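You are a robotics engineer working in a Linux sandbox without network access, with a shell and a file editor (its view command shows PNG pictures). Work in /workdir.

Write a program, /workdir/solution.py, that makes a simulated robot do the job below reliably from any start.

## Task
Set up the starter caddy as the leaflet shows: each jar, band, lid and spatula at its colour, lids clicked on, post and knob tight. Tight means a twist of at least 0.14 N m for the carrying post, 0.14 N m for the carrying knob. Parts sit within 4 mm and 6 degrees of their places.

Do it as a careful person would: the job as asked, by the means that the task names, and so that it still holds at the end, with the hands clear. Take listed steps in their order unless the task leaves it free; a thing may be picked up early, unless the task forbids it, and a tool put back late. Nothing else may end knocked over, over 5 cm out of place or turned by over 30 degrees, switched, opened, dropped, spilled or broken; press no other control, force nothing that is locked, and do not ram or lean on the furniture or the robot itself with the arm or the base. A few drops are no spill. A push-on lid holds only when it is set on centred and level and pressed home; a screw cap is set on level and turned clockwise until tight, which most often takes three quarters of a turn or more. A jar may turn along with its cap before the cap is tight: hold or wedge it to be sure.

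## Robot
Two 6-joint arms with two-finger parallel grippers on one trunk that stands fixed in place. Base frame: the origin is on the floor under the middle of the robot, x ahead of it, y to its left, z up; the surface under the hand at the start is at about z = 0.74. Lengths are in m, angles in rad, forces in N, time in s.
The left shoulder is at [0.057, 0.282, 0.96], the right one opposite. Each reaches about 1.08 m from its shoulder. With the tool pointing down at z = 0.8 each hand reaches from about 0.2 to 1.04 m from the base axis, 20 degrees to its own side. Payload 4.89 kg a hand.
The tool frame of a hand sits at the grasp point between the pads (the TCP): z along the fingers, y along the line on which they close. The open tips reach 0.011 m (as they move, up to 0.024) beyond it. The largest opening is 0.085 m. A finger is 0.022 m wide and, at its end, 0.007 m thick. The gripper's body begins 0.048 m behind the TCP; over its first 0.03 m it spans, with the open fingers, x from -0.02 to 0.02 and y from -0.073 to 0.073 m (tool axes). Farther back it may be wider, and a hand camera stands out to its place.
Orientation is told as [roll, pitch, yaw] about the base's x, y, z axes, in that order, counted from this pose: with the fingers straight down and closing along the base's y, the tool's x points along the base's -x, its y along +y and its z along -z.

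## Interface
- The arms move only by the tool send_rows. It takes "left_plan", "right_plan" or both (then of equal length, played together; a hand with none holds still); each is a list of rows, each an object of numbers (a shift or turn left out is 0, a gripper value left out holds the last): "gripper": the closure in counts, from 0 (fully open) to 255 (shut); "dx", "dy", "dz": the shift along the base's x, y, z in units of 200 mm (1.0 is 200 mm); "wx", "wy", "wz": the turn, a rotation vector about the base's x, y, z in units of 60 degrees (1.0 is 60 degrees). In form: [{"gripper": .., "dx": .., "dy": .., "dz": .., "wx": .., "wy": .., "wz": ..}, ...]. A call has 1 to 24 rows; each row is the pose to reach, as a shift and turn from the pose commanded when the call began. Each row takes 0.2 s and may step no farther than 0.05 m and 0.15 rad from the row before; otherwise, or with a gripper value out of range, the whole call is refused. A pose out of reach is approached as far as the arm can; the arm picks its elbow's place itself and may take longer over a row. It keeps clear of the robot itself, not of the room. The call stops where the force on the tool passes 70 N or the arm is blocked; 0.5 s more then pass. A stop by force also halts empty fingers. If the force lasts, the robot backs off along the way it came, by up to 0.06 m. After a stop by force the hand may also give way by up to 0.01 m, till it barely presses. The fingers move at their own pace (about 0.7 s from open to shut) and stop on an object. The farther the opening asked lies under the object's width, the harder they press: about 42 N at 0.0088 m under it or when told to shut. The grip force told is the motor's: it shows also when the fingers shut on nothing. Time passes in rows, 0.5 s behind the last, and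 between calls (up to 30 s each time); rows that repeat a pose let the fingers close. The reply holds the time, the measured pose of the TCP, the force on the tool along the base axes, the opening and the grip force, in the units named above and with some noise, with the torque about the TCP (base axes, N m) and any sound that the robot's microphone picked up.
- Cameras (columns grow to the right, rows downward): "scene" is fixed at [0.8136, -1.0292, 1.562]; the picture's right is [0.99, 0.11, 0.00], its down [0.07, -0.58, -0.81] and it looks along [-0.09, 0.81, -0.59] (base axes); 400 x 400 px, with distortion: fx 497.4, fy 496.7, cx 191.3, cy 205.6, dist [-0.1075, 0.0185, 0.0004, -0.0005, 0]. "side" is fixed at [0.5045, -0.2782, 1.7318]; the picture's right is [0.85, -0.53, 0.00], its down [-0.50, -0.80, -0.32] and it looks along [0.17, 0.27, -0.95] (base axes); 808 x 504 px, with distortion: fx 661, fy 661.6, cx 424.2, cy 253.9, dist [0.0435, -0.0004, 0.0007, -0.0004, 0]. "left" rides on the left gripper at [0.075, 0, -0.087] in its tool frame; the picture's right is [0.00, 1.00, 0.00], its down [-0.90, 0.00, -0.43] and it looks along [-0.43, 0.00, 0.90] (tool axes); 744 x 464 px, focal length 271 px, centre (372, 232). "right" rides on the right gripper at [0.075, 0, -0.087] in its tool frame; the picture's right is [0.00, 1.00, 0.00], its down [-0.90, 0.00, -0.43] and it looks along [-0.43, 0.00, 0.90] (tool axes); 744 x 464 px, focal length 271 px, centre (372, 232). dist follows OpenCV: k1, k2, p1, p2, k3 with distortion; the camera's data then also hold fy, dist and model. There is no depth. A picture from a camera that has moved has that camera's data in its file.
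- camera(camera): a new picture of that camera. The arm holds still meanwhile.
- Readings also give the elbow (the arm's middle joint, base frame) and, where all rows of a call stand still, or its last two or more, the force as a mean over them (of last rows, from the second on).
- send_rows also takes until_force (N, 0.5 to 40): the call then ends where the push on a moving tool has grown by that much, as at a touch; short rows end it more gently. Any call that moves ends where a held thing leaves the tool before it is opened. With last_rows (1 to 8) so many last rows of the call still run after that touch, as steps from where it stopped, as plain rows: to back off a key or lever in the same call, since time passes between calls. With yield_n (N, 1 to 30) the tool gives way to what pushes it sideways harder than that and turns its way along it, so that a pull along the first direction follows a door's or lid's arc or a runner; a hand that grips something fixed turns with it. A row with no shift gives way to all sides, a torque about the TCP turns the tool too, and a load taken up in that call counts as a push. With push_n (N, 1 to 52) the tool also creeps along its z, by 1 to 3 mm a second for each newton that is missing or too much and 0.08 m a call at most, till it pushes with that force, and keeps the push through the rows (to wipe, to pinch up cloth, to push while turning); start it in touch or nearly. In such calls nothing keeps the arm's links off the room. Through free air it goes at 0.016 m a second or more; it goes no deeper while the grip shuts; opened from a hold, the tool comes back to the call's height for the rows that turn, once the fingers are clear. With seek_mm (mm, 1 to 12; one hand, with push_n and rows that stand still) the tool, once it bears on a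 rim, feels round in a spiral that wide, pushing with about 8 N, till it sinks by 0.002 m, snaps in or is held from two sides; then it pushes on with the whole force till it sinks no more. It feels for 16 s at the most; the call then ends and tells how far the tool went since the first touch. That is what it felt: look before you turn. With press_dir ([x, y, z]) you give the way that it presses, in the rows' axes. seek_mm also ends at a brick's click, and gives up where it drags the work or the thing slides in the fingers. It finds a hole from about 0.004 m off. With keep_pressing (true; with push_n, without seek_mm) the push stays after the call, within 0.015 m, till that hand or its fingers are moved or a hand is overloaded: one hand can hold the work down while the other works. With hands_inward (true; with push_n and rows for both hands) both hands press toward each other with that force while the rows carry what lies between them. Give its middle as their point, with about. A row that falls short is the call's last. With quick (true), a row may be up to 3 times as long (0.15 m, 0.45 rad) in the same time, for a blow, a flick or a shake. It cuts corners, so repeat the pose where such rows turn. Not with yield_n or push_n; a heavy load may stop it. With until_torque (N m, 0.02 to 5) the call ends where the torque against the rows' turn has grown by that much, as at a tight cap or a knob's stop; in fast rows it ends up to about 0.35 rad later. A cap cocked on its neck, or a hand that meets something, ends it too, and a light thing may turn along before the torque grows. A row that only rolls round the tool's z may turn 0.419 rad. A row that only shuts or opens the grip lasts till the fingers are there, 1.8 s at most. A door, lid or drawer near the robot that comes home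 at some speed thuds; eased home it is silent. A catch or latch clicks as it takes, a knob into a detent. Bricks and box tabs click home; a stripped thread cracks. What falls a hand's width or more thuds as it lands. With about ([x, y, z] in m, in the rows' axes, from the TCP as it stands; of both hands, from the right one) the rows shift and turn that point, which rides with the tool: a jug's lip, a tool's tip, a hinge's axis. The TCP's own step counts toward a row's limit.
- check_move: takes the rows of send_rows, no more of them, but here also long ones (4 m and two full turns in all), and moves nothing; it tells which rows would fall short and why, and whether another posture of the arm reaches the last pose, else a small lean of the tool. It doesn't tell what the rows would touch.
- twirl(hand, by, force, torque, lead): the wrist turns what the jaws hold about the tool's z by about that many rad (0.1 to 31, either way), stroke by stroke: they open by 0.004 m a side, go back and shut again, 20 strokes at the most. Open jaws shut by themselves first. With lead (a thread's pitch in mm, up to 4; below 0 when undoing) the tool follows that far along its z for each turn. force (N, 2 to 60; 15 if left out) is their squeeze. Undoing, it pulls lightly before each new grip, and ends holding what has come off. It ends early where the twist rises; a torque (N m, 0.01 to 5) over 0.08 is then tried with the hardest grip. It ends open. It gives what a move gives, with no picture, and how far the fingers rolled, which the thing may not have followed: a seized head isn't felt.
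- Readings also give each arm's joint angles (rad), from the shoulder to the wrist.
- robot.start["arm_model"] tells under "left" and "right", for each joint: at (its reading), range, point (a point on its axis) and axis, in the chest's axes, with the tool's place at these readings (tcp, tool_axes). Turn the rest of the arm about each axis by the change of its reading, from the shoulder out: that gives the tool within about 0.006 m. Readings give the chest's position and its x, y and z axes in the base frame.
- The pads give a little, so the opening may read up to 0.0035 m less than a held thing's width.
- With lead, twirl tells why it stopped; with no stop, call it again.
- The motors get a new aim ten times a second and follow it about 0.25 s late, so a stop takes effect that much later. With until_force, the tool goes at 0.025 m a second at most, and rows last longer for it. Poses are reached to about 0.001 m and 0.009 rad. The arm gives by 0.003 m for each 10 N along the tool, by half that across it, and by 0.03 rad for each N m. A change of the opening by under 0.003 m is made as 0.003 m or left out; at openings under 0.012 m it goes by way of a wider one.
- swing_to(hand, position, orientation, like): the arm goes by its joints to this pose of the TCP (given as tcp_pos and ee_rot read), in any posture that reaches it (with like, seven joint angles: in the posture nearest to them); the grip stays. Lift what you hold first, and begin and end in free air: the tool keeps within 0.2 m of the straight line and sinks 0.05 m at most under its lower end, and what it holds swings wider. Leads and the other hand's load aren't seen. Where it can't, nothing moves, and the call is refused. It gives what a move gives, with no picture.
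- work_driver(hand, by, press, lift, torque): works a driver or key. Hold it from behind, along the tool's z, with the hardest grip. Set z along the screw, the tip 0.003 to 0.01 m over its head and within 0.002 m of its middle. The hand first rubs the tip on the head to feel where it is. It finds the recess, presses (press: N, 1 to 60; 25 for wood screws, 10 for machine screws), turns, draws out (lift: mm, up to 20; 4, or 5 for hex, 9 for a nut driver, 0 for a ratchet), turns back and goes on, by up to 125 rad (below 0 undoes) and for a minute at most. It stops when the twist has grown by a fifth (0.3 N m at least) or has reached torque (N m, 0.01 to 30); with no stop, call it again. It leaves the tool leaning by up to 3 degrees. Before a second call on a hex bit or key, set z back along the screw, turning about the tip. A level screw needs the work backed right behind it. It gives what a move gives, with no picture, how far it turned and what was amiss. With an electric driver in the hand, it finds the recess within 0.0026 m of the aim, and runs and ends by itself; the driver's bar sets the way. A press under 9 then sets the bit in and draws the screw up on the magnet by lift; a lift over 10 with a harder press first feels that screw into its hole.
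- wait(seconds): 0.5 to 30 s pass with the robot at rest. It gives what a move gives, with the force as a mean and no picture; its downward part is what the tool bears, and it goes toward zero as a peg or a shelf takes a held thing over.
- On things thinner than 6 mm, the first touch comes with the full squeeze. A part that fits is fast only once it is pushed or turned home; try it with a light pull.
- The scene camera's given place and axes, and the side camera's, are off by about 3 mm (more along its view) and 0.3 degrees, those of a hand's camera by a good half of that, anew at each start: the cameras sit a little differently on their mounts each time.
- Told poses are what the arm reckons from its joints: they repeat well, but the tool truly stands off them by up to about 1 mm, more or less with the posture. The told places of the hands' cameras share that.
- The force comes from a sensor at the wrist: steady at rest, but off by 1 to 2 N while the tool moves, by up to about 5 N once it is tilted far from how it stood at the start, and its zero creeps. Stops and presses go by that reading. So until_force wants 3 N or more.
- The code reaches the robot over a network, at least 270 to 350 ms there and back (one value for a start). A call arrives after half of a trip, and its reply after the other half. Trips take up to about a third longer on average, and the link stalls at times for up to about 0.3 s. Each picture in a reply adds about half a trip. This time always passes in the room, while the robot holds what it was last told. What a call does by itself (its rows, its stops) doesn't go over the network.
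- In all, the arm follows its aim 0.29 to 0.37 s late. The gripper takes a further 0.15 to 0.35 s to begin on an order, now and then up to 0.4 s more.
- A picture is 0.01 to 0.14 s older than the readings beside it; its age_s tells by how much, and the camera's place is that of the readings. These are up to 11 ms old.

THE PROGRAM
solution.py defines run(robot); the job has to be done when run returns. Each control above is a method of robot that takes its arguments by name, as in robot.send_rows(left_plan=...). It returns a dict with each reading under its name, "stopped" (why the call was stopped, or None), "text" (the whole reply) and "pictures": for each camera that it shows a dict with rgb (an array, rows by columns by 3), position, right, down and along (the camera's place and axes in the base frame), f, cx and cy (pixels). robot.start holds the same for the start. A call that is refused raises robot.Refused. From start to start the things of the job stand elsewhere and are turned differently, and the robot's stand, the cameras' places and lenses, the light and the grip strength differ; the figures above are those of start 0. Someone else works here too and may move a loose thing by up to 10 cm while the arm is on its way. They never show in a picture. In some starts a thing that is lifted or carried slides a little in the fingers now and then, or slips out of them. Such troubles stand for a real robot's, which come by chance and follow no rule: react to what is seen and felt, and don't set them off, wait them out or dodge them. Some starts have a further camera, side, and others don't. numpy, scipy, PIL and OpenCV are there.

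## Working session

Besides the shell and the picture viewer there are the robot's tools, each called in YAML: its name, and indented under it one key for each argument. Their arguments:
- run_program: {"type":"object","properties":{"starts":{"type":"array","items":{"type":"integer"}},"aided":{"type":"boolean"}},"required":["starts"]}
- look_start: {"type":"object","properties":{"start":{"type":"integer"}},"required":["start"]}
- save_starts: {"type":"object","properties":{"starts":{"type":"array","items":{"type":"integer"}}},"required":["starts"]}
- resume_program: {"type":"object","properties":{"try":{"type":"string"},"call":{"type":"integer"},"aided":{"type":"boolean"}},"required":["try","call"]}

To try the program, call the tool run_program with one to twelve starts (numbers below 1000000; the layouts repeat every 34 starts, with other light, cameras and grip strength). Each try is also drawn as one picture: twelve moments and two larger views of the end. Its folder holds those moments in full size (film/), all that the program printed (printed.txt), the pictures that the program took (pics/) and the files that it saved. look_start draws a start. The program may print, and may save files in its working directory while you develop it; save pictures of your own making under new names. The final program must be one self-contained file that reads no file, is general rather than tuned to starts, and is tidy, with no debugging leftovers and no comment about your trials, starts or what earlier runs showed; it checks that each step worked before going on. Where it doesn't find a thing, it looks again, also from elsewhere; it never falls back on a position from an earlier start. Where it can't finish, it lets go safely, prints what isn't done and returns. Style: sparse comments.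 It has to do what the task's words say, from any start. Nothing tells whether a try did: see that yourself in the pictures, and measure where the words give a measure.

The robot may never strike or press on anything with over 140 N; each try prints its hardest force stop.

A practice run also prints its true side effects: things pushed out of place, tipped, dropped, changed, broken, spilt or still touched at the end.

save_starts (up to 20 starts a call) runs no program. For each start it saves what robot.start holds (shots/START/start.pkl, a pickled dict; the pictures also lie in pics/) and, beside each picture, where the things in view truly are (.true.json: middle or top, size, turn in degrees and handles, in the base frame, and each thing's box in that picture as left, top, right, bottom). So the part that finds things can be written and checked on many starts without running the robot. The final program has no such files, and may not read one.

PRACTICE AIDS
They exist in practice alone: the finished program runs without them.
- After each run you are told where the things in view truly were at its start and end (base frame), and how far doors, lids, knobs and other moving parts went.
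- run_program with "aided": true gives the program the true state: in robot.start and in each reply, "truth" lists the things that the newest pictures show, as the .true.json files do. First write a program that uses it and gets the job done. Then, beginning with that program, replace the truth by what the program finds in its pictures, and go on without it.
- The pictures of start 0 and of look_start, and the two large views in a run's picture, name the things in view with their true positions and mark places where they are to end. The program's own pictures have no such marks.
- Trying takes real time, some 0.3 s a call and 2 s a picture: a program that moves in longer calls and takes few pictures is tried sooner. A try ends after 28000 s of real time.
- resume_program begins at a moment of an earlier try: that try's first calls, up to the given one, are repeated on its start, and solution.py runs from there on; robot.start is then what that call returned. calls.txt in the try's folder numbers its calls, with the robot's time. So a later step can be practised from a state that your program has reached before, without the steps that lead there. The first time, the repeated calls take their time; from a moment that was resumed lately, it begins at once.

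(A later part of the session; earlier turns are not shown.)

run_program:
  starts: [244,242,249,270,250,241,246,257,263,266,271,251]
  aided: false

```text
start 244: the program ran to its end; ended at 1394 s after 585 calls; force stops 0; side effects: none; picture: runs/030_start244/film.png
truly, at the start (base frame, m): caddy base middle [0.76, 0.037, 0.76], turned -88.0 degrees; rye starter jar middle [0.591, 0.183, 0.779], turned 62.0 degrees; level band middle [0.644, -0.169, 0.746], turned -106.0 degrees; jar spatula middle [0.742, -0.249, 0.812], turned -90.0 degrees; wheat starter jar middle [0.926, 0.136, 0.779], turned 74.0 degrees; level band middle [0.613, -0.027, 0.746], turned -23.0 degrees; jar spatula middle [0.868, -0.25, 0.812], turned -90.0 degrees; spelt starter jar middle [0.675, 0.237, 0.779], turned -87.0 degrees; level band middle [0.933, -0.097, 0.746], turned -110.0 degrees; jar spatula middle [0.658, -0.248, 0.812], turned -90.0 degrees; barley starter jar middle [0.841, 0.215, 0.779], turned -71.0 degrees; level band middle [0.791, -0.17, 0.746], turned -9.0 degrees; jar spatula middle [0.784, -0.249, 0.812], turned -90.0 degrees; long thermometer middle [0.825, -0.247, 0.801], turned -90.0 degrees; marker pen middle [0.7, -0.249, 0.81], turned -90.0 degrees; jar lid middle [0.929, 0.228, 0.748], turned 50.0 degrees
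truly, at the end (base frame, m): caddy base middle [0.76, 0.037, 0.76], turned -88.0 degrees; rye starter jar middle [0.8, 0.088, 0.789], turned 83.0 degrees; level band middle [0.8, 0.089, 0.796], turned -66.0 degrees; jar spatula middle [0.797, 0.142, 0.812], turned -88.0 degrees; wheat starter jar middle [0.804, -0.012, 0.789], turned 154.0 degrees; level band middle [0.804, -0.012, 0.796], turned -43.0 degrees; jar spatula middle [0.806, -0.065, 0.812], turned -88.0 degrees; spelt starter jar middle [0.716, 0.084, 0.789], turned -97.0 degrees; level band middle [0.716, 0.084, 0.796], turned -111.0 degrees; jar spatula middle [0.714, 0.138, 0.812], turned -88.0 degrees; barley starter jar middle [0.72, -0.015, 0.789], turned -61.0 degrees; level band middle [0.72, -0.016, 0.796], turned 41.0 degrees; jar spatula middle [0.722, -0.069, 0.812], turned -88.0 degrees; long thermometer middle [0.694, 0.034, 0.801], turned -90.0 degrees; marker pen middle [0.821, 0.039, 0.81], turned -60.0 degrees; jar lid middle [0.8, 0.088, 0.823], turned 50.0 degrees
The caddy is set up.

start 242: the program ran to its end; ended at 4238 s after 1557 calls; force stops 0; side effects: caddy probe on the floor; picture: runs/030_start242/film.png
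truly, at the start (base frame, m): caddy base middle [0.661, 0.011, 0.76], turned -45.0 degrees; rye starter jar middle [0.537, -0.073, 0.779], turned 135.0 degrees; level band middle [0.762, -0.169, 0.746], turned 50.0 degrees; jar spatula middle [0.873, -0.196, 0.812], turned -48.0 degrees; wheat starter jar middle [0.718, 0.167, 0.779], turned 120.0 degrees; level band middle [0.666, -0.23, 0.746], turned 116.0 degrees; jar spatula middle [0.967, -0.111, 0.812], turned -48.0 degrees; spelt starter jar middle [0.447, 0.05, 0.779], turned -65.0 degrees; level band middle [0.901, -0.043, 0.746], turned -99.0 degrees; jar spatula middle [0.811, -0.252, 0.812], turned -48.0 degrees; barley starter jar middle [0.582, 0.18, 0.779], turned -70.0 degrees; level band middle [0.819, -0.095, 0.746], turned -72.0 degrees; jar spatula middle [0.904, -0.167, 0.812], turned -48.0 degrees; long thermometer middle [0.8, 0.075, 0.75], turned 14.0 degrees; marker pen middle [0.842, -0.224, 0.81], turned -48.0 degrees; jar lid middle [0.6, 0.324, 0.748], turned 142.0 degrees
truly, at the end (base frame, m): caddy base middle [0.661, 0.011, 0.76], turned -45.0 degrees; rye starter jar middle [0.656, 0.076, 0.789], turned 140.0 degrees; level band middle [0.656, 0.076, 0.796], turned 90.0 degrees; jar spatula middle [0.618, 0.113, 0.812], turned -48.0 degrees; wheat starter jar middle [0.726, 0.005, 0.789], turned 80.0 degrees; level band middle [0.726, 0.005, 0.796], turned 147.0 degrees; jar spatula middle [0.764, -0.033, 0.812], turned -44.0 degrees; spelt starter jar middle [0.596, 0.017, 0.789], turned -74.0 degrees; level band middle [0.596, 0.017, 0.796], turned -70.0 degrees; jar spatula middle [0.558, 0.054, 0.812], turned -46.0 degrees; barley starter jar middle [0.667, -0.054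, 0.789], turned -70.0 degrees; level band middle [0.667, -0.054, 0.796], turned 148.0 degrees; jar spatula middle [0.704, -0.092, 0.812], turned -45.0 degrees; long thermometer middle [-0.252, -0.409, 0.01], turned 100.0 degrees; marker pen middle [0.704, 0.055, 0.81], turned -38.0 degrees; jar lid middle [0.656, 0.076, 0.823], turned -168.0 degrees
Stopped: the work is taking too long.
Not done: the thermometer (the thermometer is not in its seat).

start 249: the program ran to its end; ended at 1516 s after 598 calls; force stops 0; side effects: none; picture: runs/030_start249/film.png
truly, at the start (base frame, m): caddy base middle [0.773, 0.042, 0.76], turned -85.0 degrees; rye starter jar middle [0.608, 0.12, 0.779], turned 131.0 degrees; level band middle [0.691, -0.164, 0.746], turned -98.0 degrees; jar spatula middle [0.663, -0.263, 0.812], turned -88.0 degrees; wheat starter jar middle [0.92, 0.194, 0.779], turned 9.0 degrees; level band middle [0.606, -0.022, 0.746], turned -143.0 degrees; jar spatula middle [0.789, -0.259, 0.812], turned -88.0 degrees; spelt starter jar middle [0.626, 0.217, 0.779], turned 20.0 degrees; level band middle [0.909, -0.142, 0.746], turned -81.0 degrees; jar spatula middle [0.579, -0.265, 0.812], turned -88.0 degrees; barley starter jar middle [0.831, 0.226, 0.779], turned 71.0 degrees; level band middle [0.819, -0.173, 0.746], turned -111.0 degrees; jar spatula middle [0.705, -0.262, 0.812], turned -88.0 degrees; long thermometer middle [0.938, -0.029, 0.75], turned 164.0 degrees; marker pen middle [0.621, -0.264, 0.81], turned -88.0 degrees; jar lid middle [0.939, 0.284, 0.748], turned 129.0 degrees
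truly, at the end (base frame, m): caddy base middle [0.773, 0.041, 0.76], turned -85.0 degrees; rye starter jar middle [0.811, 0.094, 0.789], turned 162.0 degrees; level band middle [0.812, 0.095, 0.796], turned -59.0 degrees; jar spatula middle [0.807, 0.148, 0.812], turned -85.0 degrees; wheat starter jar middle [0.819, -0.006, 0.789], turned 19.0 degrees; level band middle [0.819, -0.005, 0.796], turned -162.0 degrees; jar spatula middle [0.823, -0.058, 0.812], turned -85.0 degrees; spelt starter jar middle [0.728, 0.087, 0.789], turned 10.0 degrees; level band middle [0.728, 0.087, 0.796], turned -80.0 degrees; jar spatula middle [0.723, 0.14, 0.812], turned -86.0 degrees; barley starter jar middle [0.735, -0.012, 0.789], turned 70.0 degrees; level band middle [0.735, -0.012, 0.796], turned -61.0 degrees; jar spatula middle [0.74, -0.065, 0.812], turned -86.0 degrees; long thermometer middle [0.708, 0.035, 0.801], turned 116.0 degrees; marker pen middle [0.834, 0.046, 0.81], turned -69.0 degrees; jar lid middle [0.811, 0.094, 0.823], turned 139.0 degrees
The caddy is set up.

start 270: the program ran to its end; ended at 1468 s after 580 calls; force stops 0; side effects: none; picture: runs/030_start270/film.png
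truly, at the start (base frame, m): caddy base middle [0.775, 0.04, 0.76], turned -90.0 degrees; rye starter jar middle [0.629, 0.239, 0.779], turned -154.0 degrees; level band middle [0.707, -0.126, 0.746], turned -97.0 degrees; jar spatula middle [0.752, -0.262, 0.812], turned -88.0 degrees; wheat starter jar middle [0.92, 0.183, 0.779], turned 160.0 degrees; level band middle [0.618, -0.032, 0.746], turned -153.0 degrees; jar spatula middle [0.878, -0.258, 0.812], turned -88.0 degrees; spelt starter jar middle [0.627, 0.14, 0.779], turned -86.0 degrees; level band middle [0.912, -0.126, 0.746], turned -101.0 degrees; jar spatula middle [0.668, -0.265, 0.812], turned -88.0 degrees; barley starter jar middle [0.771, 0.232, 0.779], turned -100.0 degrees; level band middle [0.92, -0.043, 0.746], turned -83.0 degrees; jar spatula middle [0.794, -0.261, 0.812], turned -88.0 degrees; long thermometer middle [0.721, -0.193, 0.75], turned -90.0 degrees; marker pen middle [0.71, -0.264, 0.81], turned -88.0 degrees; jar lid middle [0.991, 0.326, 0.748], turned 151.0 degrees
truly, at the end (base frame, m): caddy base middle [0.775, 0.04, 0.76], turned -90.0 degrees; rye starter jar middle [0.816, 0.089, 0.789], turned -143.0 degrees; level band middle [0.816, 0.089, 0.796], turned -27.0 degrees; jar spatula middle [0.817, 0.142, 0.812], turned -90.0 degrees; wheat starter jar middle [0.817, -0.011, 0.789], turned 170.0 degrees; level band middle [0.817, -0.01, 0.796], turned -172.0 degrees; jar spatula middle [0.816, -0.063, 0.812], turned -90.0 degrees; spelt starter jar middle [0.733, 0.09, 0.789], turned -86.0 degrees; level band middle [0.733, 0.09, 0.796], turned -110.0 degrees; jar spatula middle [0.733, 0.143, 0.812], turned -91.0 degrees; barley starter jar middle [0.733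, -0.01, 0.789], turned -100.0 degrees; level band middle [0.733, -0.011, 0.796], turned -73.0 degrees; jar spatula middle [0.732, -0.063, 0.812], turned -91.0 degrees; long thermometer middle [0.709, 0.04, 0.801], turned 80.0 degrees; marker pen middle [0.836, 0.04, 0.81], turned -68.0 degrees; jar lid middle [0.816, 0.089, 0.823], turned 82.0 degrees
The caddy is set up.

start 250: the program ran to its end; ended at 1477 s after 610 calls; force stops 0; side effects: none; picture: runs/030_start250/film.png
truly, at the start (base frame, m): caddy base middle [0.708, 0.031, 0.76], turned -160.0 degrees; rye starter jar middle [0.6, 0.228, 0.779], turned -136.0 degrees; level band middle [0.711, -0.148, 0.746], turned -95.0 degrees; jar spatula middle [0.73, -0.264, 0.812], turned -91.0 degrees; wheat starter jar middle [0.9, 0.221, 0.779], turned 7.0 degrees; level band middle [0.608, -0.154, 0.746], turned -97.0 degrees; jar spatula middle [0.856, -0.267, 0.812], turned -91.0 degrees; spelt starter jar middle [0.707, 0.225, 0.779], turned -79.0 degrees; level band middle [0.92, -0.142, 0.746], turned -121.0 degrees; jar spatula middle [0.646, -0.263, 0.812], turned -91.0 degrees; barley starter jar middle [0.815, 0.218, 0.779], turned -84.0 degrees; level band middle [0.805, -0.16, 0.746], turned -74.0 degrees; jar spatula middle [0.772, -0.265, 0.812], turned -91.0 degrees; long thermometer middle [0.814, -0.264, 0.801], turned -91.0 degrees; marker pen middle [0.688, -0.263, 0.81], turned -91.0 degrees; jar lid middle [0.943, 0.306, 0.748], turned 172.0 degrees
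truly, at the end (base frame, m): caddy base middle [0.708, 0.03, 0.76], turned -160.0 degrees; rye starter jar middle [0.769, 0.008, 0.789], turned 175.0 degrees; level band middle [0.77, 0.008, 0.796], turned -124.0 degrees; jar spatula middle [0.818, 0.026, 0.812], turned -160.0 degrees; wheat starter jar middle [0.675, -0.026, 0.789], turned -73.0 degrees; level band middle [0.675, -0.026, 0.796], turned -127.0 degrees; jar spatula middle [0.625, -0.044, 0.812], turned -160.0 degrees; spelt starter jar middle [0.741, 0.087, 0.789], turned -51.0 degrees; level band middle [0.741, 0.087, 0.796], turned -28.0 degrees; jar spatula middle [0.79, 0.105, 0.812], turned -160.0 degrees; barley starter jar middle [0.647, 0.052, 0.789], turned -93.0 degrees; level band middle [0.647, 0.053, 0.796], turned 16.0 degrees; jar spatula middle [0.597, 0.034, 0.812], turned 20.0 degrees; long thermometer middle [0.685, 0.092, 0.801], turned -170.0 degrees; marker pen middle [0.729, -0.028, 0.81], turned -121.0 degrees; jar lid middle [0.769, 0.008, 0.823], turned 122.0 degrees
The caddy is set up.

start 241: the program ran to its end; ended at 1539 s after 645 calls; force stops 0; side effects: none; picture: runs/030_start241/film.png
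truly, at the start (base frame, m): caddy base middle [0.661, 0.011, 0.76], turned -45.0 degrees; rye starter jar middle [0.455, -0.007, 0.779], turned 16.0 degrees; level band middle [0.736, -0.195, 0.746], turned -58.0 degrees; jar spatula middle [0.841, -0.22, 0.812], turned -45.0 degrees; wheat starter jar middle [0.617, 0.234, 0.779], turned -145.0 degrees; level band middle [0.631, -0.162, 0.746], turned -22.0 degrees; jar spatula middle [0.93, -0.131, 0.812], turned -45.0 degrees; spelt starter jar middle [0.477, 0.092, 0.779], turned -41.0 degrees; level band middle [0.858, 0.018, 0.746], turned 17.0 degrees; jar spatula middle [0.781, -0.279, 0.812], turned -45.0 degrees; barley starter jar middle [0.544, 0.2, 0.779], turned -45.0 degrees; level band middle [0.816, -0.095, 0.746], turned 11.0 degrees; jar spatula middle [0.87, -0.19, 0.812], turned -45.0 degrees; long thermometer middle [1.035, -0.125, 0.75], turned 111.0 degrees; marker pen middle [0.811, -0.25, 0.81], turned -45.0 degrees; jar lid middle [0.593, 0.361, 0.748], turned 86.0 degrees
truly, at the end (base frame, m): caddy base middle [0.661, 0.01, 0.76], turned -45.0 degrees; rye starter jar middle [0.655, 0.075, 0.789], turned 36.0 degrees; level band middle [0.655, 0.075, 0.796], turned -8.0 degrees; jar spatula middle [0.618, 0.112, 0.812], turned -46.0 degrees; wheat starter jar middle [0.727, 0.005, 0.789], turned -146.0 degrees; level band middle [0.728, 0.004, 0.796], turned 9.0 degrees; jar spatula middle [0.764, -0.033, 0.812], turned -45.0 degrees; spelt starter jar middle [0.596, 0.016, 0.789], turned -50.0 degrees; level band middle [0.597, 0.016, 0.796], turned 38.0 degrees; jar spatula middle [0.558, 0.054, 0.812], turned -45.0 degrees; barley starter jar middle [0.667, -0.054, 0.789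], turned -48.0 degrees; level band middle [0.666, -0.054, 0.796], turned 41.0 degrees; jar spatula middle [0.704, -0.092, 0.812], turned -46.0 degrees; long thermometer middle [0.615, -0.036, 0.801], turned 147.0 degrees; marker pen middle [0.704, 0.054, 0.81], turned -35.0 degrees; jar lid middle [0.655, 0.075, 0.823], turned 126.0 degrees
The caddy is set up.

start 246: the program ran to its end; ended at 1565 s after 631 calls; force stops 0; side effects: none; picture: runs/030_start246/film.png
truly, at the start (base frame, m): caddy base middle [0.611, -0.041, 0.76], turned -135.0 degrees; rye starter jar middle [0.411, 0.04, 0.779], turned 18.0 degrees; level band middle [0.752, -0.162, 0.746], turned -142.0 degrees; jar spatula middle [0.831, -0.223, 0.812], turned -42.0 degrees; wheat starter jar middle [0.703, 0.138, 0.779], turned -2.0 degrees; level band middle [0.668, -0.242, 0.746], turned -51.0 degrees; jar spatula middle [0.916, -0.13, 0.812], turned -42.0 degrees; spelt starter jar middle [0.486, 0.101, 0.779], turned -33.0 degrees; level band middle [0.827, 0.01, 0.746], turned 161.0 degrees; jar spatula middle [0.774, -0.285, 0.812], turned -42.0 degrees; barley starter jar middle [0.58, 0.165, 0.779], turned -34.0 degrees; level band middle [0.781, -0.073, 0.746], turned -53.0 degrees; jar spatula middle [0.859, -0.192, 0.812], turned -42.0 degrees; long thermometer middle [1.028, -0.04, 0.75], turned 47.0 degrees; marker pen middle [0.802, -0.254, 0.81], turned -42.0 degrees; jar lid middle [0.592, 0.308, 0.748], turned -100.0 degrees
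truly, at the end (base frame, m): caddy base middle [0.61, -0.041, 0.76], turned -135.0 degrees; rye starter jar middle [0.675, -0.035, 0.789], turned 66.0 degrees; level band middle [0.675, -0.035, 0.796], turned 169.0 degrees; jar spatula middle [0.713, 0.003, 0.812], turned 44.0 degrees; wheat starter jar middle [0.605, -0.106, 0.789], turned -42.0 degrees; level band middle [0.605, -0.106, 0.796], turned -101.0 degrees; jar spatula middle [0.567, -0.144, 0.812], turned 45.0 degrees; spelt starter jar middle [0.615, 0.023, 0.789], turned -52.0 degrees; level band middle [0.615, 0.024, 0.796], turned 142.0 degrees; jar spatula middle [0.653, 0.062, 0.812], turned 44.0 degrees; barley starter jar middle [0.545, -0.047, 0.789], turned -54.0 degrees; level band middle [0.544, -0.047, 0.796], turned -73.0 degrees; jar spatula middle [0.508, -0.085, 0.812], turned 44.0 degrees; long thermometer middle [0.563, 0.006, 0.801], turned 9.0 degrees; marker pen middle [0.654, -0.084, 0.81], turned -42.0 degrees; jar lid middle [0.675, -0.035, 0.823], turned -130.0 degrees
The caddy is set up.

start 257: the program ran to its end; ended at 1544 s after 643 calls; force stops 0; side effects: none; picture: runs/030_start257/film.png
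truly, at the start (base frame, m): caddy base middle [0.634, -0.024, 0.76], turned -41.0 degrees; rye starter jar middle [0.459, -0.105, 0.779], turned -108.0 degrees; level band middle [0.703, -0.203, 0.746], turned -42.0 degrees; jar spatula middle [0.801, -0.279, 0.812], turned -45.0 degrees; wheat starter jar middle [0.681, 0.167, 0.779], turned 11.0 degrees; level band middle [0.643, -0.271, 0.746], turned 73.0 degrees; jar spatula middle [0.89, -0.19, 0.812], turned -45.0 degrees; spelt starter jar middle [0.485, 0.088, 0.779], turned 48.0 degrees; level band middle [0.857, -0.013, 0.746], turned -57.0 degrees; jar spatula middle [0.741, -0.339, 0.812], turned -45.0 degrees; barley starter jar middle [0.554, 0.154, 0.779], turned 27.0 degrees; level band middle [0.795, -0.163, 0.746], turned 12.0 degrees; jar spatula middle [0.831, -0.25, 0.812], turned -45.0 degrees; long thermometer middle [0.993, -0.089, 0.75], turned 83.0 degrees; marker pen middle [0.771, -0.309, 0.81], turned -45.0 degrees; jar lid middle [0.549, 0.311, 0.748], turned 94.0 degrees
truly, at the end (base frame, m): caddy base middle [0.633, -0.024, 0.76], turned -42.0 degrees; rye starter jar middle [0.624, 0.041, 0.789], turned -78.0 degrees; level band middle [0.625, 0.041, 0.796], turned 17.0 degrees; jar spatula middle [0.584, 0.076, 0.812], turned -42.0 degrees; wheat starter jar middle [0.698, -0.025, 0.789], turned 21.0 degrees; level band middle [0.698, -0.025, 0.796], turned 113.0 degrees; jar spatula middle [0.738, -0.061, 0.812], turned -41.0 degrees; spelt starter jar middle [0.568, -0.022, 0.789], turned 38.0 degrees; level band middle [0.568, -0.022, 0.796], turned -28.0 degrees; jar spatula middle [0.528, 0.014, 0.812], turned -42.0 degrees; barley starter jar middle [0.642,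 -0.088, 0.789], turned 26.0 degrees; level band middle [0.643, -0.088, 0.796], turned -108.0 degrees; jar spatula middle [0.682, -0.124, 0.812], turned -43.0 degrees; long thermometer middle [0.59, -0.073, 0.801], turned 129.0 degrees; marker pen middle [0.674, 0.023, 0.81], turned -25.0 degrees; jar lid middle [0.624, 0.041, 0.823], turned 64.0 degrees
The caddy is set up.

start 263: the program ran to its end; ended at 1487 s after 589 calls; force stops 0; side effects: none; picture: runs/030_start263/film.png
truly, at the start (base frame, m): caddy base middle [0.619, -0.023, 0.76], turned -137.0 degrees; rye starter jar middle [0.4, -0.015, 0.779], turned -159.0 degrees; level band middle [0.731, -0.127, 0.746], turned -53.0 degrees; jar spatula middle [0.799, -0.192, 0.812], turned -50.0 degrees; wheat starter jar middle [0.599, 0.172, 0.779], turned 79.0 degrees; level band middle [0.63, -0.214, 0.746], turned -51.0 degrees; jar spatula middle [0.896, -0.112, 0.812], turned -50.0 degrees; spelt starter jar middle [0.487, 0.097, 0.779], turned -68.0 degrees; level band middle [0.837, 0.046, 0.746], turned -35.0 degrees; jar spatula middle [0.735, -0.246, 0.812], turned -50.0 degrees; barley starter jar middle [0.413, 0.146, 0.779], turned -81.0 degrees; level band middle [0.792, -0.069, 0.746], turned -43.0 degrees; jar spatula middle [0.832, -0.165, 0.812], turned -50.0 degrees; long thermometer middle [0.996, -0.043, 0.75], turned 55.0 degrees; marker pen middle [0.767, -0.219, 0.81], turned -50.0 degrees; jar lid middle [0.547, 0.356, 0.748], turned 79.0 degrees
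truly, at the end (base frame, m): caddy base middle [0.617, -0.023, 0.76], turned -137.0 degrees; rye starter jar middle [0.682, -0.019, 0.789], turned -149.0 degrees; level band middle [0.683, -0.019, 0.796], turned -63.0 degrees; jar spatula middle [0.721, 0.018, 0.812], turned 42.0 degrees; wheat starter jar middle [0.61, -0.088, 0.789], turned 89.0 degrees; level band middle [0.61, -0.088, 0.796], turned -61.0 degrees; jar spatula middle [0.571, -0.124, 0.812], turned 43.0 degrees; spelt starter jar middle [0.625, 0.042, 0.789], turned -67.0 degrees; level band middle [0.626, 0.042, 0.796], turned 115.0 degrees; jar spatula middle [0.663, 0.078, 0.812], turned 43.0 degrees; barley starter jar middle [0.552, -0.027, 0.789], turned -101.0 degrees; level band middle [0.552, -0.027, 0.796], turned 78.0 degrees; jar spatula middle [0.514, -0.063, 0.812], turned 42.0 degrees; long thermometer middle [0.572, 0.025, 0.801], turned 30.0 degrees; marker pen middle [0.659, -0.068, 0.81], turned -70.0 degrees; jar lid middle [0.682, -0.019, 0.823], turned 39.0 degrees
The caddy is set up.

start 266: the program ran to its end; ended at 1587 s after 664 calls; force stops 0; side effects: none; picture: runs/030_start266/film.png
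truly, at the start (base frame, m): caddy base middle [0.626, 0.046, 0.76], turned -45.0 degrees; rye starter jar middle [0.406, 0.049, 0.779], turned -2.0 degrees; level band middle [0.556, -0.131, 0.746], turned 126.0 degrees; jar spatula middle [0.766, -0.199, 0.812], turned -44.0 degrees; wheat starter jar middle [0.69, 0.2, 0.779], turned 137.0 degrees; level band middle [0.627, -0.188, 0.746], turned 21.0 degrees; jar spatula middle [0.854, -0.109, 0.812], turned -44.0 degrees; spelt starter jar middle [0.456, 0.127, 0.779], turned 48.0 degrees; level band middle [0.855, 0.049, 0.746], turned -134.0 degrees; jar spatula middle [0.707, -0.259, 0.812], turned -44.0 degrees; barley starter jar middle [0.549, 0.218, 0.779], turned -1.0 degrees; level band middle [0.778, -0.047, 0.746], turned -32.0 degrees; jar spatula middle [0.795, -0.169, 0.812], turned -44.0 degrees; long thermometer middle [0.827, 0.064, 0.755], turned -106.0 degrees; marker pen middle [0.736, -0.229, 0.81], turned -44.0 degrees; jar lid middle [0.54, 0.357, 0.748], turned -170.0 degrees
truly, at the end (base frame, m): caddy base middle [0.626, 0.046, 0.76], turned -45.0 degrees; rye starter jar middle [0.62, 0.111, 0.789], turned 80.0 degrees; level band middle [0.621, 0.111, 0.796], turned -144.0 degrees; jar spatula middle [0.582, 0.148, 0.812], turned -46.0 degrees; wheat starter jar middle [0.691, 0.04, 0.789], turned 98.0 degrees; level band middle [0.691, 0.04, 0.796], turned 100.0 degrees; jar spatula middle [0.728, 0.003, 0.812], turned -45.0 degrees; spelt starter jar middle [0.561, 0.051, 0.789], turned 38.0 degrees; level band middle [0.561, 0.051, 0.796], turned 96.0 degrees; jar spatula middle [0.523, 0.088, 0.812], turned -45.0 degrees; barley starter jar middle [0.631, -0.019,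 0.789], turned 1.0 degrees; level band middle [0.631, -0.019, 0.796], turned -142.0 degrees; jar spatula middle [0.669, -0.057, 0.812], turned -46.0 degrees; long thermometer middle [0.58, -0.001, 0.801], turned 148.0 degrees; marker pen middle [0.67, 0.09, 0.81], turned -34.0 degrees; jar lid middle [0.62, 0.111, 0.823], turned -129.0 degrees
The caddy is set up.

start 271: the program ran to its end; ended at 4230 s after 1567 calls; force stops 0; side effects: none; picture: runs/030_start271/film.png
truly, at the start (base frame, m): caddy base middle [0.638, -0.032, 0.76], turned -51.0 degrees; rye starter jar middle [0.382, -0.013, 0.779], turned -168.0 degrees; level band middle [0.731, -0.205, 0.746], turned -74.0 degrees; jar spatula middle [0.805, -0.255, 0.812], turned -45.0 degrees; wheat starter jar middle [0.583, 0.185, 0.779], turned 86.0 degrees; level band middle [0.644, -0.261, 0.746], turned 62.0 degrees; jar spatula middle [0.895, -0.166, 0.812], turned -45.0 degrees; spelt starter jar middle [0.463, 0.072, 0.779], turned -50.0 degrees; level band middle [0.871, -0.004, 0.746], turned -168.0 degrees; jar spatula middle [0.746, -0.315, 0.812], turned -45.0 degrees; barley starter jar middle [0.515, 0.138, 0.779], turned -47.0 degrees; level band middle [0.824, -0.108, 0.746], turned -29.0 degrees; jar spatula middle [0.835, -0.225, 0.812], turned -45.0 degrees; long thermometer middle [0.998, -0.004, 0.75], turned -126.0 degrees; marker pen middle [0.776, -0.285, 0.81], turned -45.0 degrees; jar lid middle [0.518, 0.254, 0.748], turned 158.0 degrees
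truly, at the end (base frame, m): caddy base middle [0.638, -0.032, 0.76], turned -51.0 degrees; rye starter jar middle [0.64, 0.034, 0.789], turned 134.0 degrees; level band middle [0.64, 0.034, 0.796], turned -34.0 degrees; jar spatula middle [0.606, 0.075, 0.812], turned -51.0 degrees; wheat starter jar middle [0.702, -0.044, 0.789], turned 76.0 degrees; level band middle [0.702, -0.044, 0.796], turned 92.0 degrees; jar spatula middle [0.735, -0.086, 0.812], turned -51.0 degrees; spelt starter jar middle [0.574, -0.019, 0.789], turned -60.0 degrees; level band middle [0.574, -0.018, 0.796], turned -155.0 degrees; jar spatula middle [0.54, 0.023, 0.812], turned -52.0 degrees; barley starter jar middle [0.637, -0.097, 0.789], turned -61.0 degrees; level band middle [0.636, -0.098, 0.796], turned 11.0 degrees; jar spatula middle [0.669, -0.138, 0.812], turned -52.0 degrees; long thermometer middle [0.998, -0.004, 0.75], turned -126.0 degrees; marker pen middle [0.686, 0.007, 0.81], turned -25.0 degrees; jar lid middle [0.64, 0.034, 0.823], turned 149.0 degrees
Stopped: the work is taking too long.
Not done: the thermometer (the thermometer was not between the fingers).

start 251: the program ran to its end; ended at 1462 s after 586 calls; force stops 0; side effects: none; picture: runs/030_start251/film.png
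truly, at the start (base frame, m): caddy base middle [0.661, 0.011, 0.76], turned -45.0 degrees; rye starter jar middle [0.467, 0.002, 0.779], turned 85.0 degrees; level band middle [0.749, -0.151, 0.746], turned -42.0 degrees; jar spatula middle [0.872, -0.156, 0.812], turned -46.0 degrees; wheat starter jar middle [0.585, 0.254, 0.779], turned -98.0 degrees; level band middle [0.682, -0.235, 0.746], turned 13.0 degrees; jar spatula middle [0.963, -0.069, 0.812], turned -46.0 degrees; spelt starter jar middle [0.497, 0.088, 0.779], turned -44.0 degrees; level band middle [0.89, -0.005, 0.746], turned 40.0 degrees; jar spatula middle [0.812, -0.215, 0.812], turned -46.0 degrees; barley starter jar middle [0.537, 0.188, 0.779], turned -47.0 degrees; level band middle [0.806, -0.087, 0.746], turned -47.0 degrees; jar spatula middle [0.903, -0.127, 0.812], turned -46.0 degrees; long thermometer middle [0.931, -0.097, 0.801], turned -46.0 degrees; marker pen middle [0.842, -0.185, 0.81], turned -46.0 degrees; jar lid middle [0.624, 0.352, 0.748], turned -175.0 degrees
truly, at the end (base frame, m): caddy base middle [0.661, 0.011, 0.76], turned -45.0 degrees; rye starter jar middle [0.656, 0.076, 0.789], turned 165.0 degrees; level band middle [0.656, 0.076, 0.796], turned 8.0 degrees; jar spatula middle [0.618, 0.113, 0.812], turned -47.0 degrees; wheat starter jar middle [0.726, 0.004, 0.789], turned -148.0 degrees; level band middle [0.726, 0.004, 0.796], turned 54.0 degrees; jar spatula middle [0.763, -0.033, 0.812], turned -44.0 degrees; spelt starter jar middle [0.596, 0.017, 0.789], turned -44.0 degrees; level band middle [0.596, 0.017, 0.796], turned 49.0 degrees; jar spatula middle [0.558, 0.054, 0.812], turned -46.0 degrees; barley starter jar middle [0.667,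 -0.054, 0.789], turned -87.0 degrees; level band middle [0.667, -0.054, 0.796], turned -166.0 degrees; jar spatula middle [0.703, -0.092, 0.812], turned -47.0 degrees; long thermometer middle [0.614, -0.035, 0.801], turned -36.0 degrees; marker pen middle [0.705, 0.054, 0.81], turned -37.0 degrees; jar lid middle [0.656, 0.076, 0.823], turned -135.0 degrees
The caddy is set up.
```

```bash
cd /workdir; ls runs/030_start242/pics | wc -l; ls runs/030_start271/pics | wc -l; ls runs/030_start242/pics | tail -5; grep -n camera runs/030_start242/calls.txt | sed -n '85,160p' | awk '{printf "%s %s; ", $1,$2}'; cat src/90_debug.py; cat src/92_state.py; cat build.py
```

```text
1064
1140
994_right.png
996_right.json
996_right.png
998_right.json
998_right.png
398:398 1111.0; 406:406 1126.2; 410:410 1135.0; 414:414 1145.2; 417:417 1155.5; 426:426 1170.3; 429:429 1176.8; 440:440 1196.4; 444:444 1205.2; 448:448 1215.3; 451:451 1225.3; 453:453 1227.7; 461:461 1242.6; 463:463 1247.0; 469:469 1261.2; 471:471 1265.0; 473:473 1267.4; 478:478 1277.5; 481:481 1286.2; 489:489 1303.3; 493:493 1311.3; 495:495 1313.7; 501:501 1325.4; 503:503 1329.8; 510:510 1345.5; 512:512 1349.4; 514:514 1352.4; 522:522 1367.0; 525:525 1375.8; 535:535 1396.2; 539:539 1405.0; 541:541 1407.3; 552:552 1427.0; 556:556 1436.0; 566:566 1456.1; 569:569 1466.2; 571:571 1469.1; 581:581 1487.0; 583:583 1494.5; 595:595 1520.0; 598:598 1525.6; 600:600 1530.6; 602:602 1538.2; 604:604 1543.8; 608:608 1584.2; 610:610 1587.2; 620:620 1606.1; 625:625 1622.7; 632:632 1633.3; 640:640 1645.6; 645:645 1653.6; 647:647 1656.1; 652:652 1664.0; 654:654 1666.6; 661:661 1678.2; 670:670 1692.6; 675:675 1705.0; 677:677 1709.3; 679:679 1713.6; 682:682 1723.2; 684:684 1726.9; 686:686 1735.9; 688:688 1739.7; 690:690 1745.0; 692:692 1754.5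; 694:694 1758.9; 696:696 1767.3; 698:698 1771.1; 700:700 1776.5; 702:702 1785.8; 704:704 1789.9; 708:708 1802.3; 710:710 1808.6; 712:712 1813.0; 714:714 1821.8; 716:716 1826.5; 

import pickle, traceback, time as _time
_LOG, _JOB = [], []
def dbg(*a):
    with open('log.txt', 'a') as f: print(*a, file=f)
def mm(v): return np.round(np.asarray(v) * 1e3, 1).tolist()
def said(r): return [l for l in r['text'].split('\n') if not l.startswith(('time', 'left_', 'right_', 'chest', 'left joints', 'right joints'))]
def _state(world):
    return dict(parts={p.name: (p.pose.p, p.pose.R) for p in [world.base, world.rack] + world.parts if p.pose},
                scenery=[(q.pose.p, q.pose.R) for q in world.scenery if q.kind == 'leaflet'], seated=[p.name for p in world.seated],
                boxes=[(q.pose.p, q.pose.R, q.solids) for q in world.scenery if q.kind != 'leaflet'])
def dump(world): pickle.dump(_state(world), open('world.pkl', 'wb'))
_picture = Arm.picture
def _pic(self):
    class Spy:
        def camera(_, camera):
            Spy.r = robot.camera(camera=camera); return Spy.r
    robot, self.robot = self.robot, Spy()
    try: v = _picture(self)
    finally: self.robot = robot
    r = Spy.r
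    _LOG.append(dict(tag='', arm=self.name, tool=(self.tool.p, self.tool.R), opening=self.opening, mount=self.mount.copy(), time=self.reply['time'],
                     cam={k: x for k, x in r['pictures'][self.name].items() if k != 'rgb'}, truth=r.get('truth'), world=_state(self.world),
                     held=self.held and self.held.name, in_hand=self.held and (self.in_hand.p, self.in_hand.R)))
    v.entry = _LOG[-1]; v.index = len(_LOG) - 1
    return v
Arm.picture = _pic
def note(tag, view, part=None): view.entry['tag'] = tag + (' ' + part.name if part else '')
_NAMES = {'jar': 'starter jar', 'band': 'level band', 'spatula': 'jar spatula', 'lid': 'jar lid', 'pen': 'marker pen', 'thermometer': 'long thermometer', 'post': 'post', 'knob': 'knob'}
def off(part, pose, views):
    if not pose: return ''
    c = pose.apply(part.height / 2 * Z)
    T = [t for v in views for t in v.entry['truth'] or [] if _NAMES[part.kind] in t['name'] and length(np.array(t['centre']) - c) < 0.03]
    if not T: return ''
    t = min(T, key=lambda t: length(np.array(t['centre']) - c))
    return f"TRUE-est {mm(np.array(t['centre']) - c)} tilt {t['tilt']}"
_read = Arm.read
def _rd(self, reply):
    s = [l for l in said(reply) if l.strip()] if 'text' in reply and reply is not self.robot.start else []
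    if any('heard' in l or 'left the tool' in l or 'reach' in l or 'blocked' in l for l in s): dbg('    !', round(reply['time']), self.name, [l[:110] for l in s])
    _read(self, reply)
Arm.read = _rd
_run = run
def run(robot):
    t = _time.process_time()
    try: _run(robot)
    except Exception: dbg(traceback.format_exc()); print(traceback.format_exc()[-300:])
    finally: pickle.dump(_LOG, open('log.pkl', 'wb')); dbg('cpu', round(_time.process_time() - t))


STATE = {'parts': {'base': [[0.6703889576908114, -0.01377080846813722, 0.74], [[0.6953135403045121, 0.7187065330642307, 0.0], [-0.7187065330642302, 0.6953135403045118, 0.0], [0.0, 0.0, 0.9999999999999996]]], 'rack': [[0.8732157102758025, -0.18796066155169297, 0.74], [[0.7091911275489894, 0.7050162725822665, 0.0], [-0.7050162725822665, 0.7091911275489894, 0.0], [0.0, 0.0, 1.0]]], 'post': [[0.6703889576908114, -0.01377080846813722, 0.7677499999999999], [[0.8149337031634097, 0.5795541902603899, 6.994703567155789e-13], [-0.5795541902603895, 0.8149337031634057, -7.146685227544016e-13], [-9.804307447496483e-13, 1.7554514040740865e-13, 0.9999999999999987]]], 'knob': [[0.6703889576908114, -0.01377080846813722, 0.8932999999999998], [[0.982177275581085, 0.18795690817878008, -9.422147256697457e-13], [-0.18795690817878014, 0.9821772755810825, -3.3501610784698935e-13], [8.646090572291209e-13, 5.078283629446571e-13, 0.9999999999999978]]], 'blue jar': [[0.6749689603173392, -0.0789093038141382, 0.75], [[0.999977936778372, 0.006642737121768797, -1.2199759082849457e-13], [-0.006642737121768457, 0.9999779367783743, -9.925319586042715e-13], [1.1379703214360071e-13, 9.927340145665971e-13, 0.999999999999998]]], 'green jar': [[0.46383108873653633, 0.04340180097510631, 0.7520795504382676], [[0.9999979505185915, -0.001725080539208463, 0.0010597432473082667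], [0.0017263853587874678, 0.9999977513975085, -0.001231581714787327], [-0.001057616286718234, 0.0012334087159096843, 0.9999986800744937]]], 'yellow jar': [[0.622479995776973, 0.21784899076856631, 0.74], [[1.0, 0.0, 0.0], [0.0, 1.0, 0.0], [0.0, 0.0, 1.0]]], 'red jar': [[0.5432542147730348, -0.11486198104633413, 0.74], [[1.0, 0.0, 0.0], [0.0, 1.0, 0.0], [0.0, 0.0, 1.0]]], 'blue band': [[0.8300757033985395, -0.10455701165450856, 0.74], [[1.0, 0.0, 0.0], [0.0, 1.0, 0.0], [0.0, 0.0, 1.0]]], 'green band': [[0.8314499390369278, 0.03916834018443441, 0.74], [[1.0, 0.0, 0.0], [0.0, 1.0, 0.0], [0.0, 0.0, 1.0]]], 'yellow band': [[0.697153211765929, -0.23851887141314215, 0.74], [[1.0, 0.0, 0.0], [0.0, 1.0, 0.0], [0.0, 0.0, 1.0]]], 'red band': [[0.768463606105228, -0.15981306184794455, 0.74], [[1.0, 0.0, 0.0], [0.0, 1.0, 0.0], [0.0, 0.0, 1.0]]], 'blue lid': [[0.43615043300744416, 0.18660392496431752, 0.74], [[1.0, 0.0, 0.0], [0.0, 1.0, 0.0], [0.0, 0.0, 1.0]]], 'green lid': [[0.35593685398344527, 0.10979984813508961, 0.74], [[1.0, 0.0, 0.0], [0.0, 1.0, 0.0], [0.0, 0.0, 1.0]]], 'yellow lid': [[0.5535791135596881, 0.28195296743410037, 0.74], [[1.0, 0.0, 0.0], [0.0, 1.0, 0.0], [0.0, 0.0, 1.0]]], 'red lid': [[0.6969426805701473, 0.3049646015299572, 0.74], [[1.0, 0.0, 0.0], [0.0, 1.0, 0.0], [0.0, 0.0, 1.0]]], 'blue spatula': [[0.8700285449062644, -0.19054967551071528, 0.746], [[0.7091911275489892, 0.7050162725822663, 0.0], [-0.7050162725822663, 0.7091911275489892, 0.0], [0.0, 0.0, 1.0]]], 'green spatula': [[0.7810714271545088, -0.27968242711446223, 0.746], [[0.7091911275489892, 0.7050162725822663, 0.0], [-0.7050162725822663, 0.7091911275489892, 0.0], [0.0, 0.0, 1.0]]], 'yellow spatula': [[0.9300283797870323, -0.13134328511172713, 0.746], [[0.7091911275489892, 0.7050162725822663, 0.0], [-0.7050162725822663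, 0.7091911275489892, 0.0], [0.0, 0.0, 1.0]]], 'red spatula': [[0.8403703883783693, -0.22030454460983437, 0.746], [[0.7091911275489892, 0.7050162725822663, 0.0], [-0.7050162725822663, 0.7091911275489892, 0.0], [0.0, 0.0, 1.0]]], 'pen': [[0.8107741666974219, -0.24996481847132598, 0.746], [[0.7091911275489892, 0.7050162725822663, 0.0], [-0.7050162725822663, 0.7091911275489892, 0.0], [0.0, 0.0, 1.0]]], 'thermometer': [[0.7753090613600705, -0.36192371507787524, 0.7414198089448318], [[-0.07019470129794628, -0.9007379683911423, -0.42865349200524416], [0.14556269750488732, -0.434362880894072, 0.888898413091453], [-0.9868557164068074, 0.0, 0.16160382110336133]]]}, 'scenery': [[[0.9365932278074822, 0.16024037074796937, 0.8712028486733424], [[0.7329833776215712, 0.3401232747587531, -0.5891107927188696], [-0.6802465495175062, 0.3664916888107856, -0.6347822255720029], [0.0, 0.8660254037844386, 0.4999999999999999]]], [[1.2925154984240743, -0.17503872989144742, 0.8712028486733424], [[0.715050061196463, 0.34953662539959046, -0.605415194298261], [-0.6990732507991809, 0.3575250305982315, -0.6192515179737546], [0.0, 0.8660254037844386, 0.4999999999999999]]]], 'seated': ['post', 'knob', 'blue jar'], 'boxes': [[[1.5199472908123712, 0.4626006327888569, 0.74], [[0.7091911275489894, 0.7050162725822665, 0.0], [-0.7050162725822665, 0.7091911275489894, 0.0], [0.0, 0.0, 1.0]], [[[1.5, 0.5], 0, 1.5]]], [[0.9420084283309593, -0.3457056938868529, 0.74], [[0.7091911275489894, 0.7050162725822665, 0.0], [-0.7050162725822665, 0.7091911275489894, 0.0], [0.0, 0.0, 1.0]], [[[0.102, 0.13249999999999998], 0, 0.07]]], [[0.9998202728399078, -0.18814350150666592, 0.74], [[1.0, 0.0, 0.0], [0.0, 1.0, 0.0], [0.0, 0.0, 1.0]], [[0.026, 0, 0.04]]]], 'homes': {'base': [[0.6710900516908951, -0.012087786370598591, 0.74],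 [[0.6996551155513321, 0.7144807340179667, 0.0], [-0.7144807340179665, 0.6996551155513321, 0.0], [0.0, 0.0, 0.9999999999999999]]], 'rack': [[0.8732157102758025, -0.18796066155169297, 0.74], [[0.7091911275489894, 0.7050162725822665, 0.0], [-0.7050162725822665, 0.7091911275489894, 0.0], [0.0, 0.0, 1.0]]], 'post': [[0.9640262733599713, -0.09719353805326031, 0.746], [[0.7091911275489892, 0.7050162725822663, 0.0], [-0.7050162725822663, 0.7091911275489892, 0.0], [0.0, 0.0, 1.0]]], 'knob': [[0.744411530866984, 0.11420320065801909, 0.74], [[1.0, 0.0, 0.0], [0.0, 1.0, 0.0], [0.0, 0.0, 1.0]]], 'blue jar': [[0.5512369477704469, 0.1164558216414242, 0.74], [[1.0, 0.0, 0.0], [0.0, 1.0, 0.0], [0.0, 0.0, 1.0]]], 'green jar': [[0.46358856265050125, 0.0434626838538587, 0.74], [[1.0, 0.0, 0.0], [0.0, 1.0, 0.0], [0.0, 0.0, 1.0]]], 'yellow jar': [[0.622479995776973, 0.21784899076856631, 0.74], [[1.0, 0.0, 0.0], [0.0, 1.0, 0.0], [0.0, 0.0, 1.0]]], 'red jar': [[0.5432542147730348, -0.11486198104633413, 0.74], [[1.0, 0.0, 0.0], [0.0, 1.0, 0.0], [0.0, 0.0, 1.0]]], 'blue band': [[0.8300757033985395, -0.10455701165450856, 0.74], [[1.0, 0.0, 0.0], [0.0, 1.0, 0.0], [0.0, 0.0, 1.0]]], 'green band': [[0.8314499390369278, 0.03916834018443441, 0.74], [[1.0, 0.0, 0.0], [0.0, 1.0, 0.0], [0.0, 0.0, 1.0]]], 'yellow band': [[0.697153211765929, -0.23851887141314215, 0.74], [[1.0, 0.0, 0.0], [0.0, 1.0, 0.0], [0.0, 0.0, 1.0]]], 'red band': [[0.768463606105228, -0.15981306184794455, 0.74], [[1.0, 0.0, 0.0], [0.0, 1.0, 0.0], [0.0, 0.0, 1.0]]], 'blue lid': [[0.43615043300744416, 0.18660392496431752, 0.74], [[1.0, 0.0, 0.0], [0.0, 1.0, 0.0], [0.0, 0.0, 1.0]]], 'green lid': [[0.35593685398344527, 0.10979984813508961, 0.74], [[1.0, 0.0, 0.0], [0.0, 1.0, 0.0], [0.0, 0.0, 1.0]]], 'yellow lid': [[0.5535791135596881, 0.28195296743410037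, 0.74], [[1.0, 0.0, 0.0], [0.0, 1.0, 0.0], [0.0, 0.0, 1.0]]], 'red lid': [[0.6969426805701473, 0.3049646015299572, 0.74], [[1.0, 0.0, 0.0], [0.0, 1.0, 0.0], [0.0, 0.0, 1.0]]], 'blue spatula': [[0.8700285449062644, -0.19054967551071528, 0.746], [[0.7091911275489892, 0.7050162725822663, 0.0], [-0.7050162725822663, 0.7091911275489892, 0.0], [0.0, 0.0, 1.0]]], 'green spatula': [[0.7810714271545088, -0.27968242711446223, 0.746], [[0.7091911275489892, 0.7050162725822663, 0.0], [-0.7050162725822663, 0.7091911275489892, 0.0], [0.0, 0.0, 1.0]]], 'yellow spatula': [[0.9300283797870323, -0.13134328511172713, 0.746], [[0.7091911275489892, 0.7050162725822663, 0.0], [-0.7050162725822663, 0.7091911275489892, 0.0], [0.0, 0.0, 1.0]]], 'red spatula': [[0.8403703883783693, -0.22030454460983437, 0.746], [[0.7091911275489892, 0.7050162725822663, 0.0], [-0.7050162725822663, 0.7091911275489892, 0.0], [0.0, 0.0, 1.0]]], 'pen': [[0.8107741666974219, -0.24996481847132598, 0.746], [[0.7091911275489892, 0.7050162725822663, 0.0], [-0.7050162725822663, 0.7091911275489892, 0.0], [0.0, 0.0, 1.0]]], 'thermometer': [[0.7753090613600705, -0.36192371507787524, 0.7414198089448318], [[-0.07019470129794628, -0.9007379683911423, -0.42865349200524416], [0.14556269750488732, -0.434362880894072, 0.888898413091453], [-0.9868557164068074, 0.0, 0.16160382110336133]]]}, 'mounts': {'left': [-0.0012932853011441109, -0.00042756385131856675, 0.004277042297612771, 0.004381183063887314, 0.0006910417791693649, 0.0007148298992959375], 'right': [0.0008151614595343157, 0.0008267679277184746, 0.0004981416927756648, -0.0006342607394717677, -0.0023145164102800877, -0.001359250635868343]}, 'whites': {'left': [183.05313110351562, 176.8737335205078, 172.46334838867188], 'right': [175.37619018554688, 167.52008056640625, 160.9883575439453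]}, 'held': 'green jar', 'in_hand': [[0.01636972029777751, -4.7410410087057773e-14, 0.07235845449160355], [[-0.740885673547483, -0.621676895418826, -0.25417760805095], [-0.6427876096870537, 0.7660444431185462, 7.407876576102777e-13], [0.19471134421213357, 0.16338221711559187, -0.9671575588111264]]], 'arm': 'right'}
START = {'chest position': [-0.0, 0.0001, 0.9602], 'arm_model': {'left': {'at': [0.02478, 0.04433, 0.0, 1.91759, 1.96192, 1.57045, 0.02548], 'range': [[-2.96706, 2.96706], [-1.65806, 1.95477], [0.0, 0.0], [0.03491, 2.86234], [-1.15192, 4.76475], [-2.96706, 2.96706], [-3.05433, 3.05433]], 'point': [[0.06, 0.42, 0.0], [0.0566, 0.282, 0.0], [0.0566, 0.282, 0.0], [0.0787, 0.4125, 0.4246], [0.441, 0.4036, 0.2751], [0.4378, 0.2766, 0.2751], [0.5378, 0.2741, 0.1751]], 'axis': [[0.0, 0.0, -1.0], [0.0248, 0.9997, 0.0], [0.0, 0.0, 0.0], [0.0248, 0.9997, 0.0], [-0.0248, -0.9997, 0.0], [0.9997, -0.0248, -0.0001], [0.0001, 0.0004, 1.0]], 'slides': [False, False, False, False, False, False, False], 'tcp': [0.5378, 0.274, 0.0331], 'tool_axes': [[-1.0, -0.0007, 0.0001], [-0.0007, 1.0, -0.0004], [-0.0001, -0.0004, -1.0]]}, 'right': {'at': [0.2892, 0.16546, 0.0, 1.70152, 1.86733, 1.5708, 0.28938], 'range': [[-2.96706, 2.96706], [-1.65806, 1.95477], [0.0, 0.0], [0.03491, 2.86234], [-1.15192, 4.76475], [-2.96706, 2.96706], [-3.05433, 3.05433]], 'point': [[0.06, -0.42, 0.0], [0.0207, -0.2877, 0.0], [0.0207, -0.2877, 0.0], [0.1251, -0.3933, 0.4192], [0.4845, -0.2864, 0.3048], [0.4482, -0.1647, 0.3048], [0.5441, -0.1362, 0.2048]], 'axis': [[0.0, 0.0, 1.0], [-0.2851, 0.9585, 0.0], [0.0, 0.0, 0.0], [-0.2851, 0.9585, 0.0], [0.2851, -0.9585, 0.0], [-0.9585, -0.2851, -0.0003], [0.0004, 0.0, -1.0]], 'slides': [False, False, False, False, False, False, False], 'tcp': [0.5442, -0.1362, 0.0628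], 'tool_axes': [[-1.0, 0.0002, -0.0004], [0.0002, 1.0, 0.0], [0.0004, 0.0, -1.0]]}}}
def restore(robot):
    class Robot:
        def __getattr__(self, n): return getattr(robot, n)
    fake = Robot(); fake.start = dict(START, **robot.wait(seconds=0.5)); fake.start['pictures'] = {n: robot.camera(camera=n)['pictures'][n] for n in ('left', 'right')}
    job = Job(fake); W = job.world; W.named = {p.name: p for p in [W.base, W.rack] + W.parts}
    for n, q in STATE['homes'].items():
        if n not in ('base', 'rack'): W.homes[W.named[n]] = Pose(*q)
    for n, q in STATE['parts'].items(): W.named[n].pose = Pose(*q)
    for n in STATE['seated']: W.put(W.named[n], W.named[n].pose); job.fast.add(W.named[n])
    for q in STATE['scenery']: W.scenery.append(make_leaflet()); W.scenery[-1].pose = Pose(*q)
    for p, R, so in STATE['boxes']: W.scenery.append(Part('box', None, so, [])); W.scenery[-1].pose = Pose(p, R)
    for arm in job.arms:
        arm.mount = np.array(STATE['mounts'][arm.name]); arm.whites = [np.array(STATE['whites'].get(arm.name, (190, 190, 190)))] * 5
        if STATE['held'] and arm.name == STATE['arm']: arm.held, arm.in_hand, arm.held_width = W.named[STATE['held']], Pose(*STATE['in_hand']), arm.opening
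    return job
import glob,sys
parts=sorted(glob.glob('/workdir/src/[1-8]*.py'))
text=''.join(open(p).read() for p in parts)
clean=''.join(l for l in text.splitlines(True) if '#DBG' not in l)
open('/workdir/dev/sol.py','w').write(text+'\ndef dbg(*a): pass\ndef note(*a): pass\ndef dump(*a): pass\ndef off(*a): pass\ndef mm(v): return np.round(np.asarray(v)*1e3,1).tolist()\n')
if sys.argv[1:]==['final']: open('/workdir/solution.py','w').write(clean)
elif len(sys.argv)>1: open('/workdir/solution.py','w').write(text+''.join(open(f'/workdir/src/{n}').read() for n in sys.argv[1:]))
```

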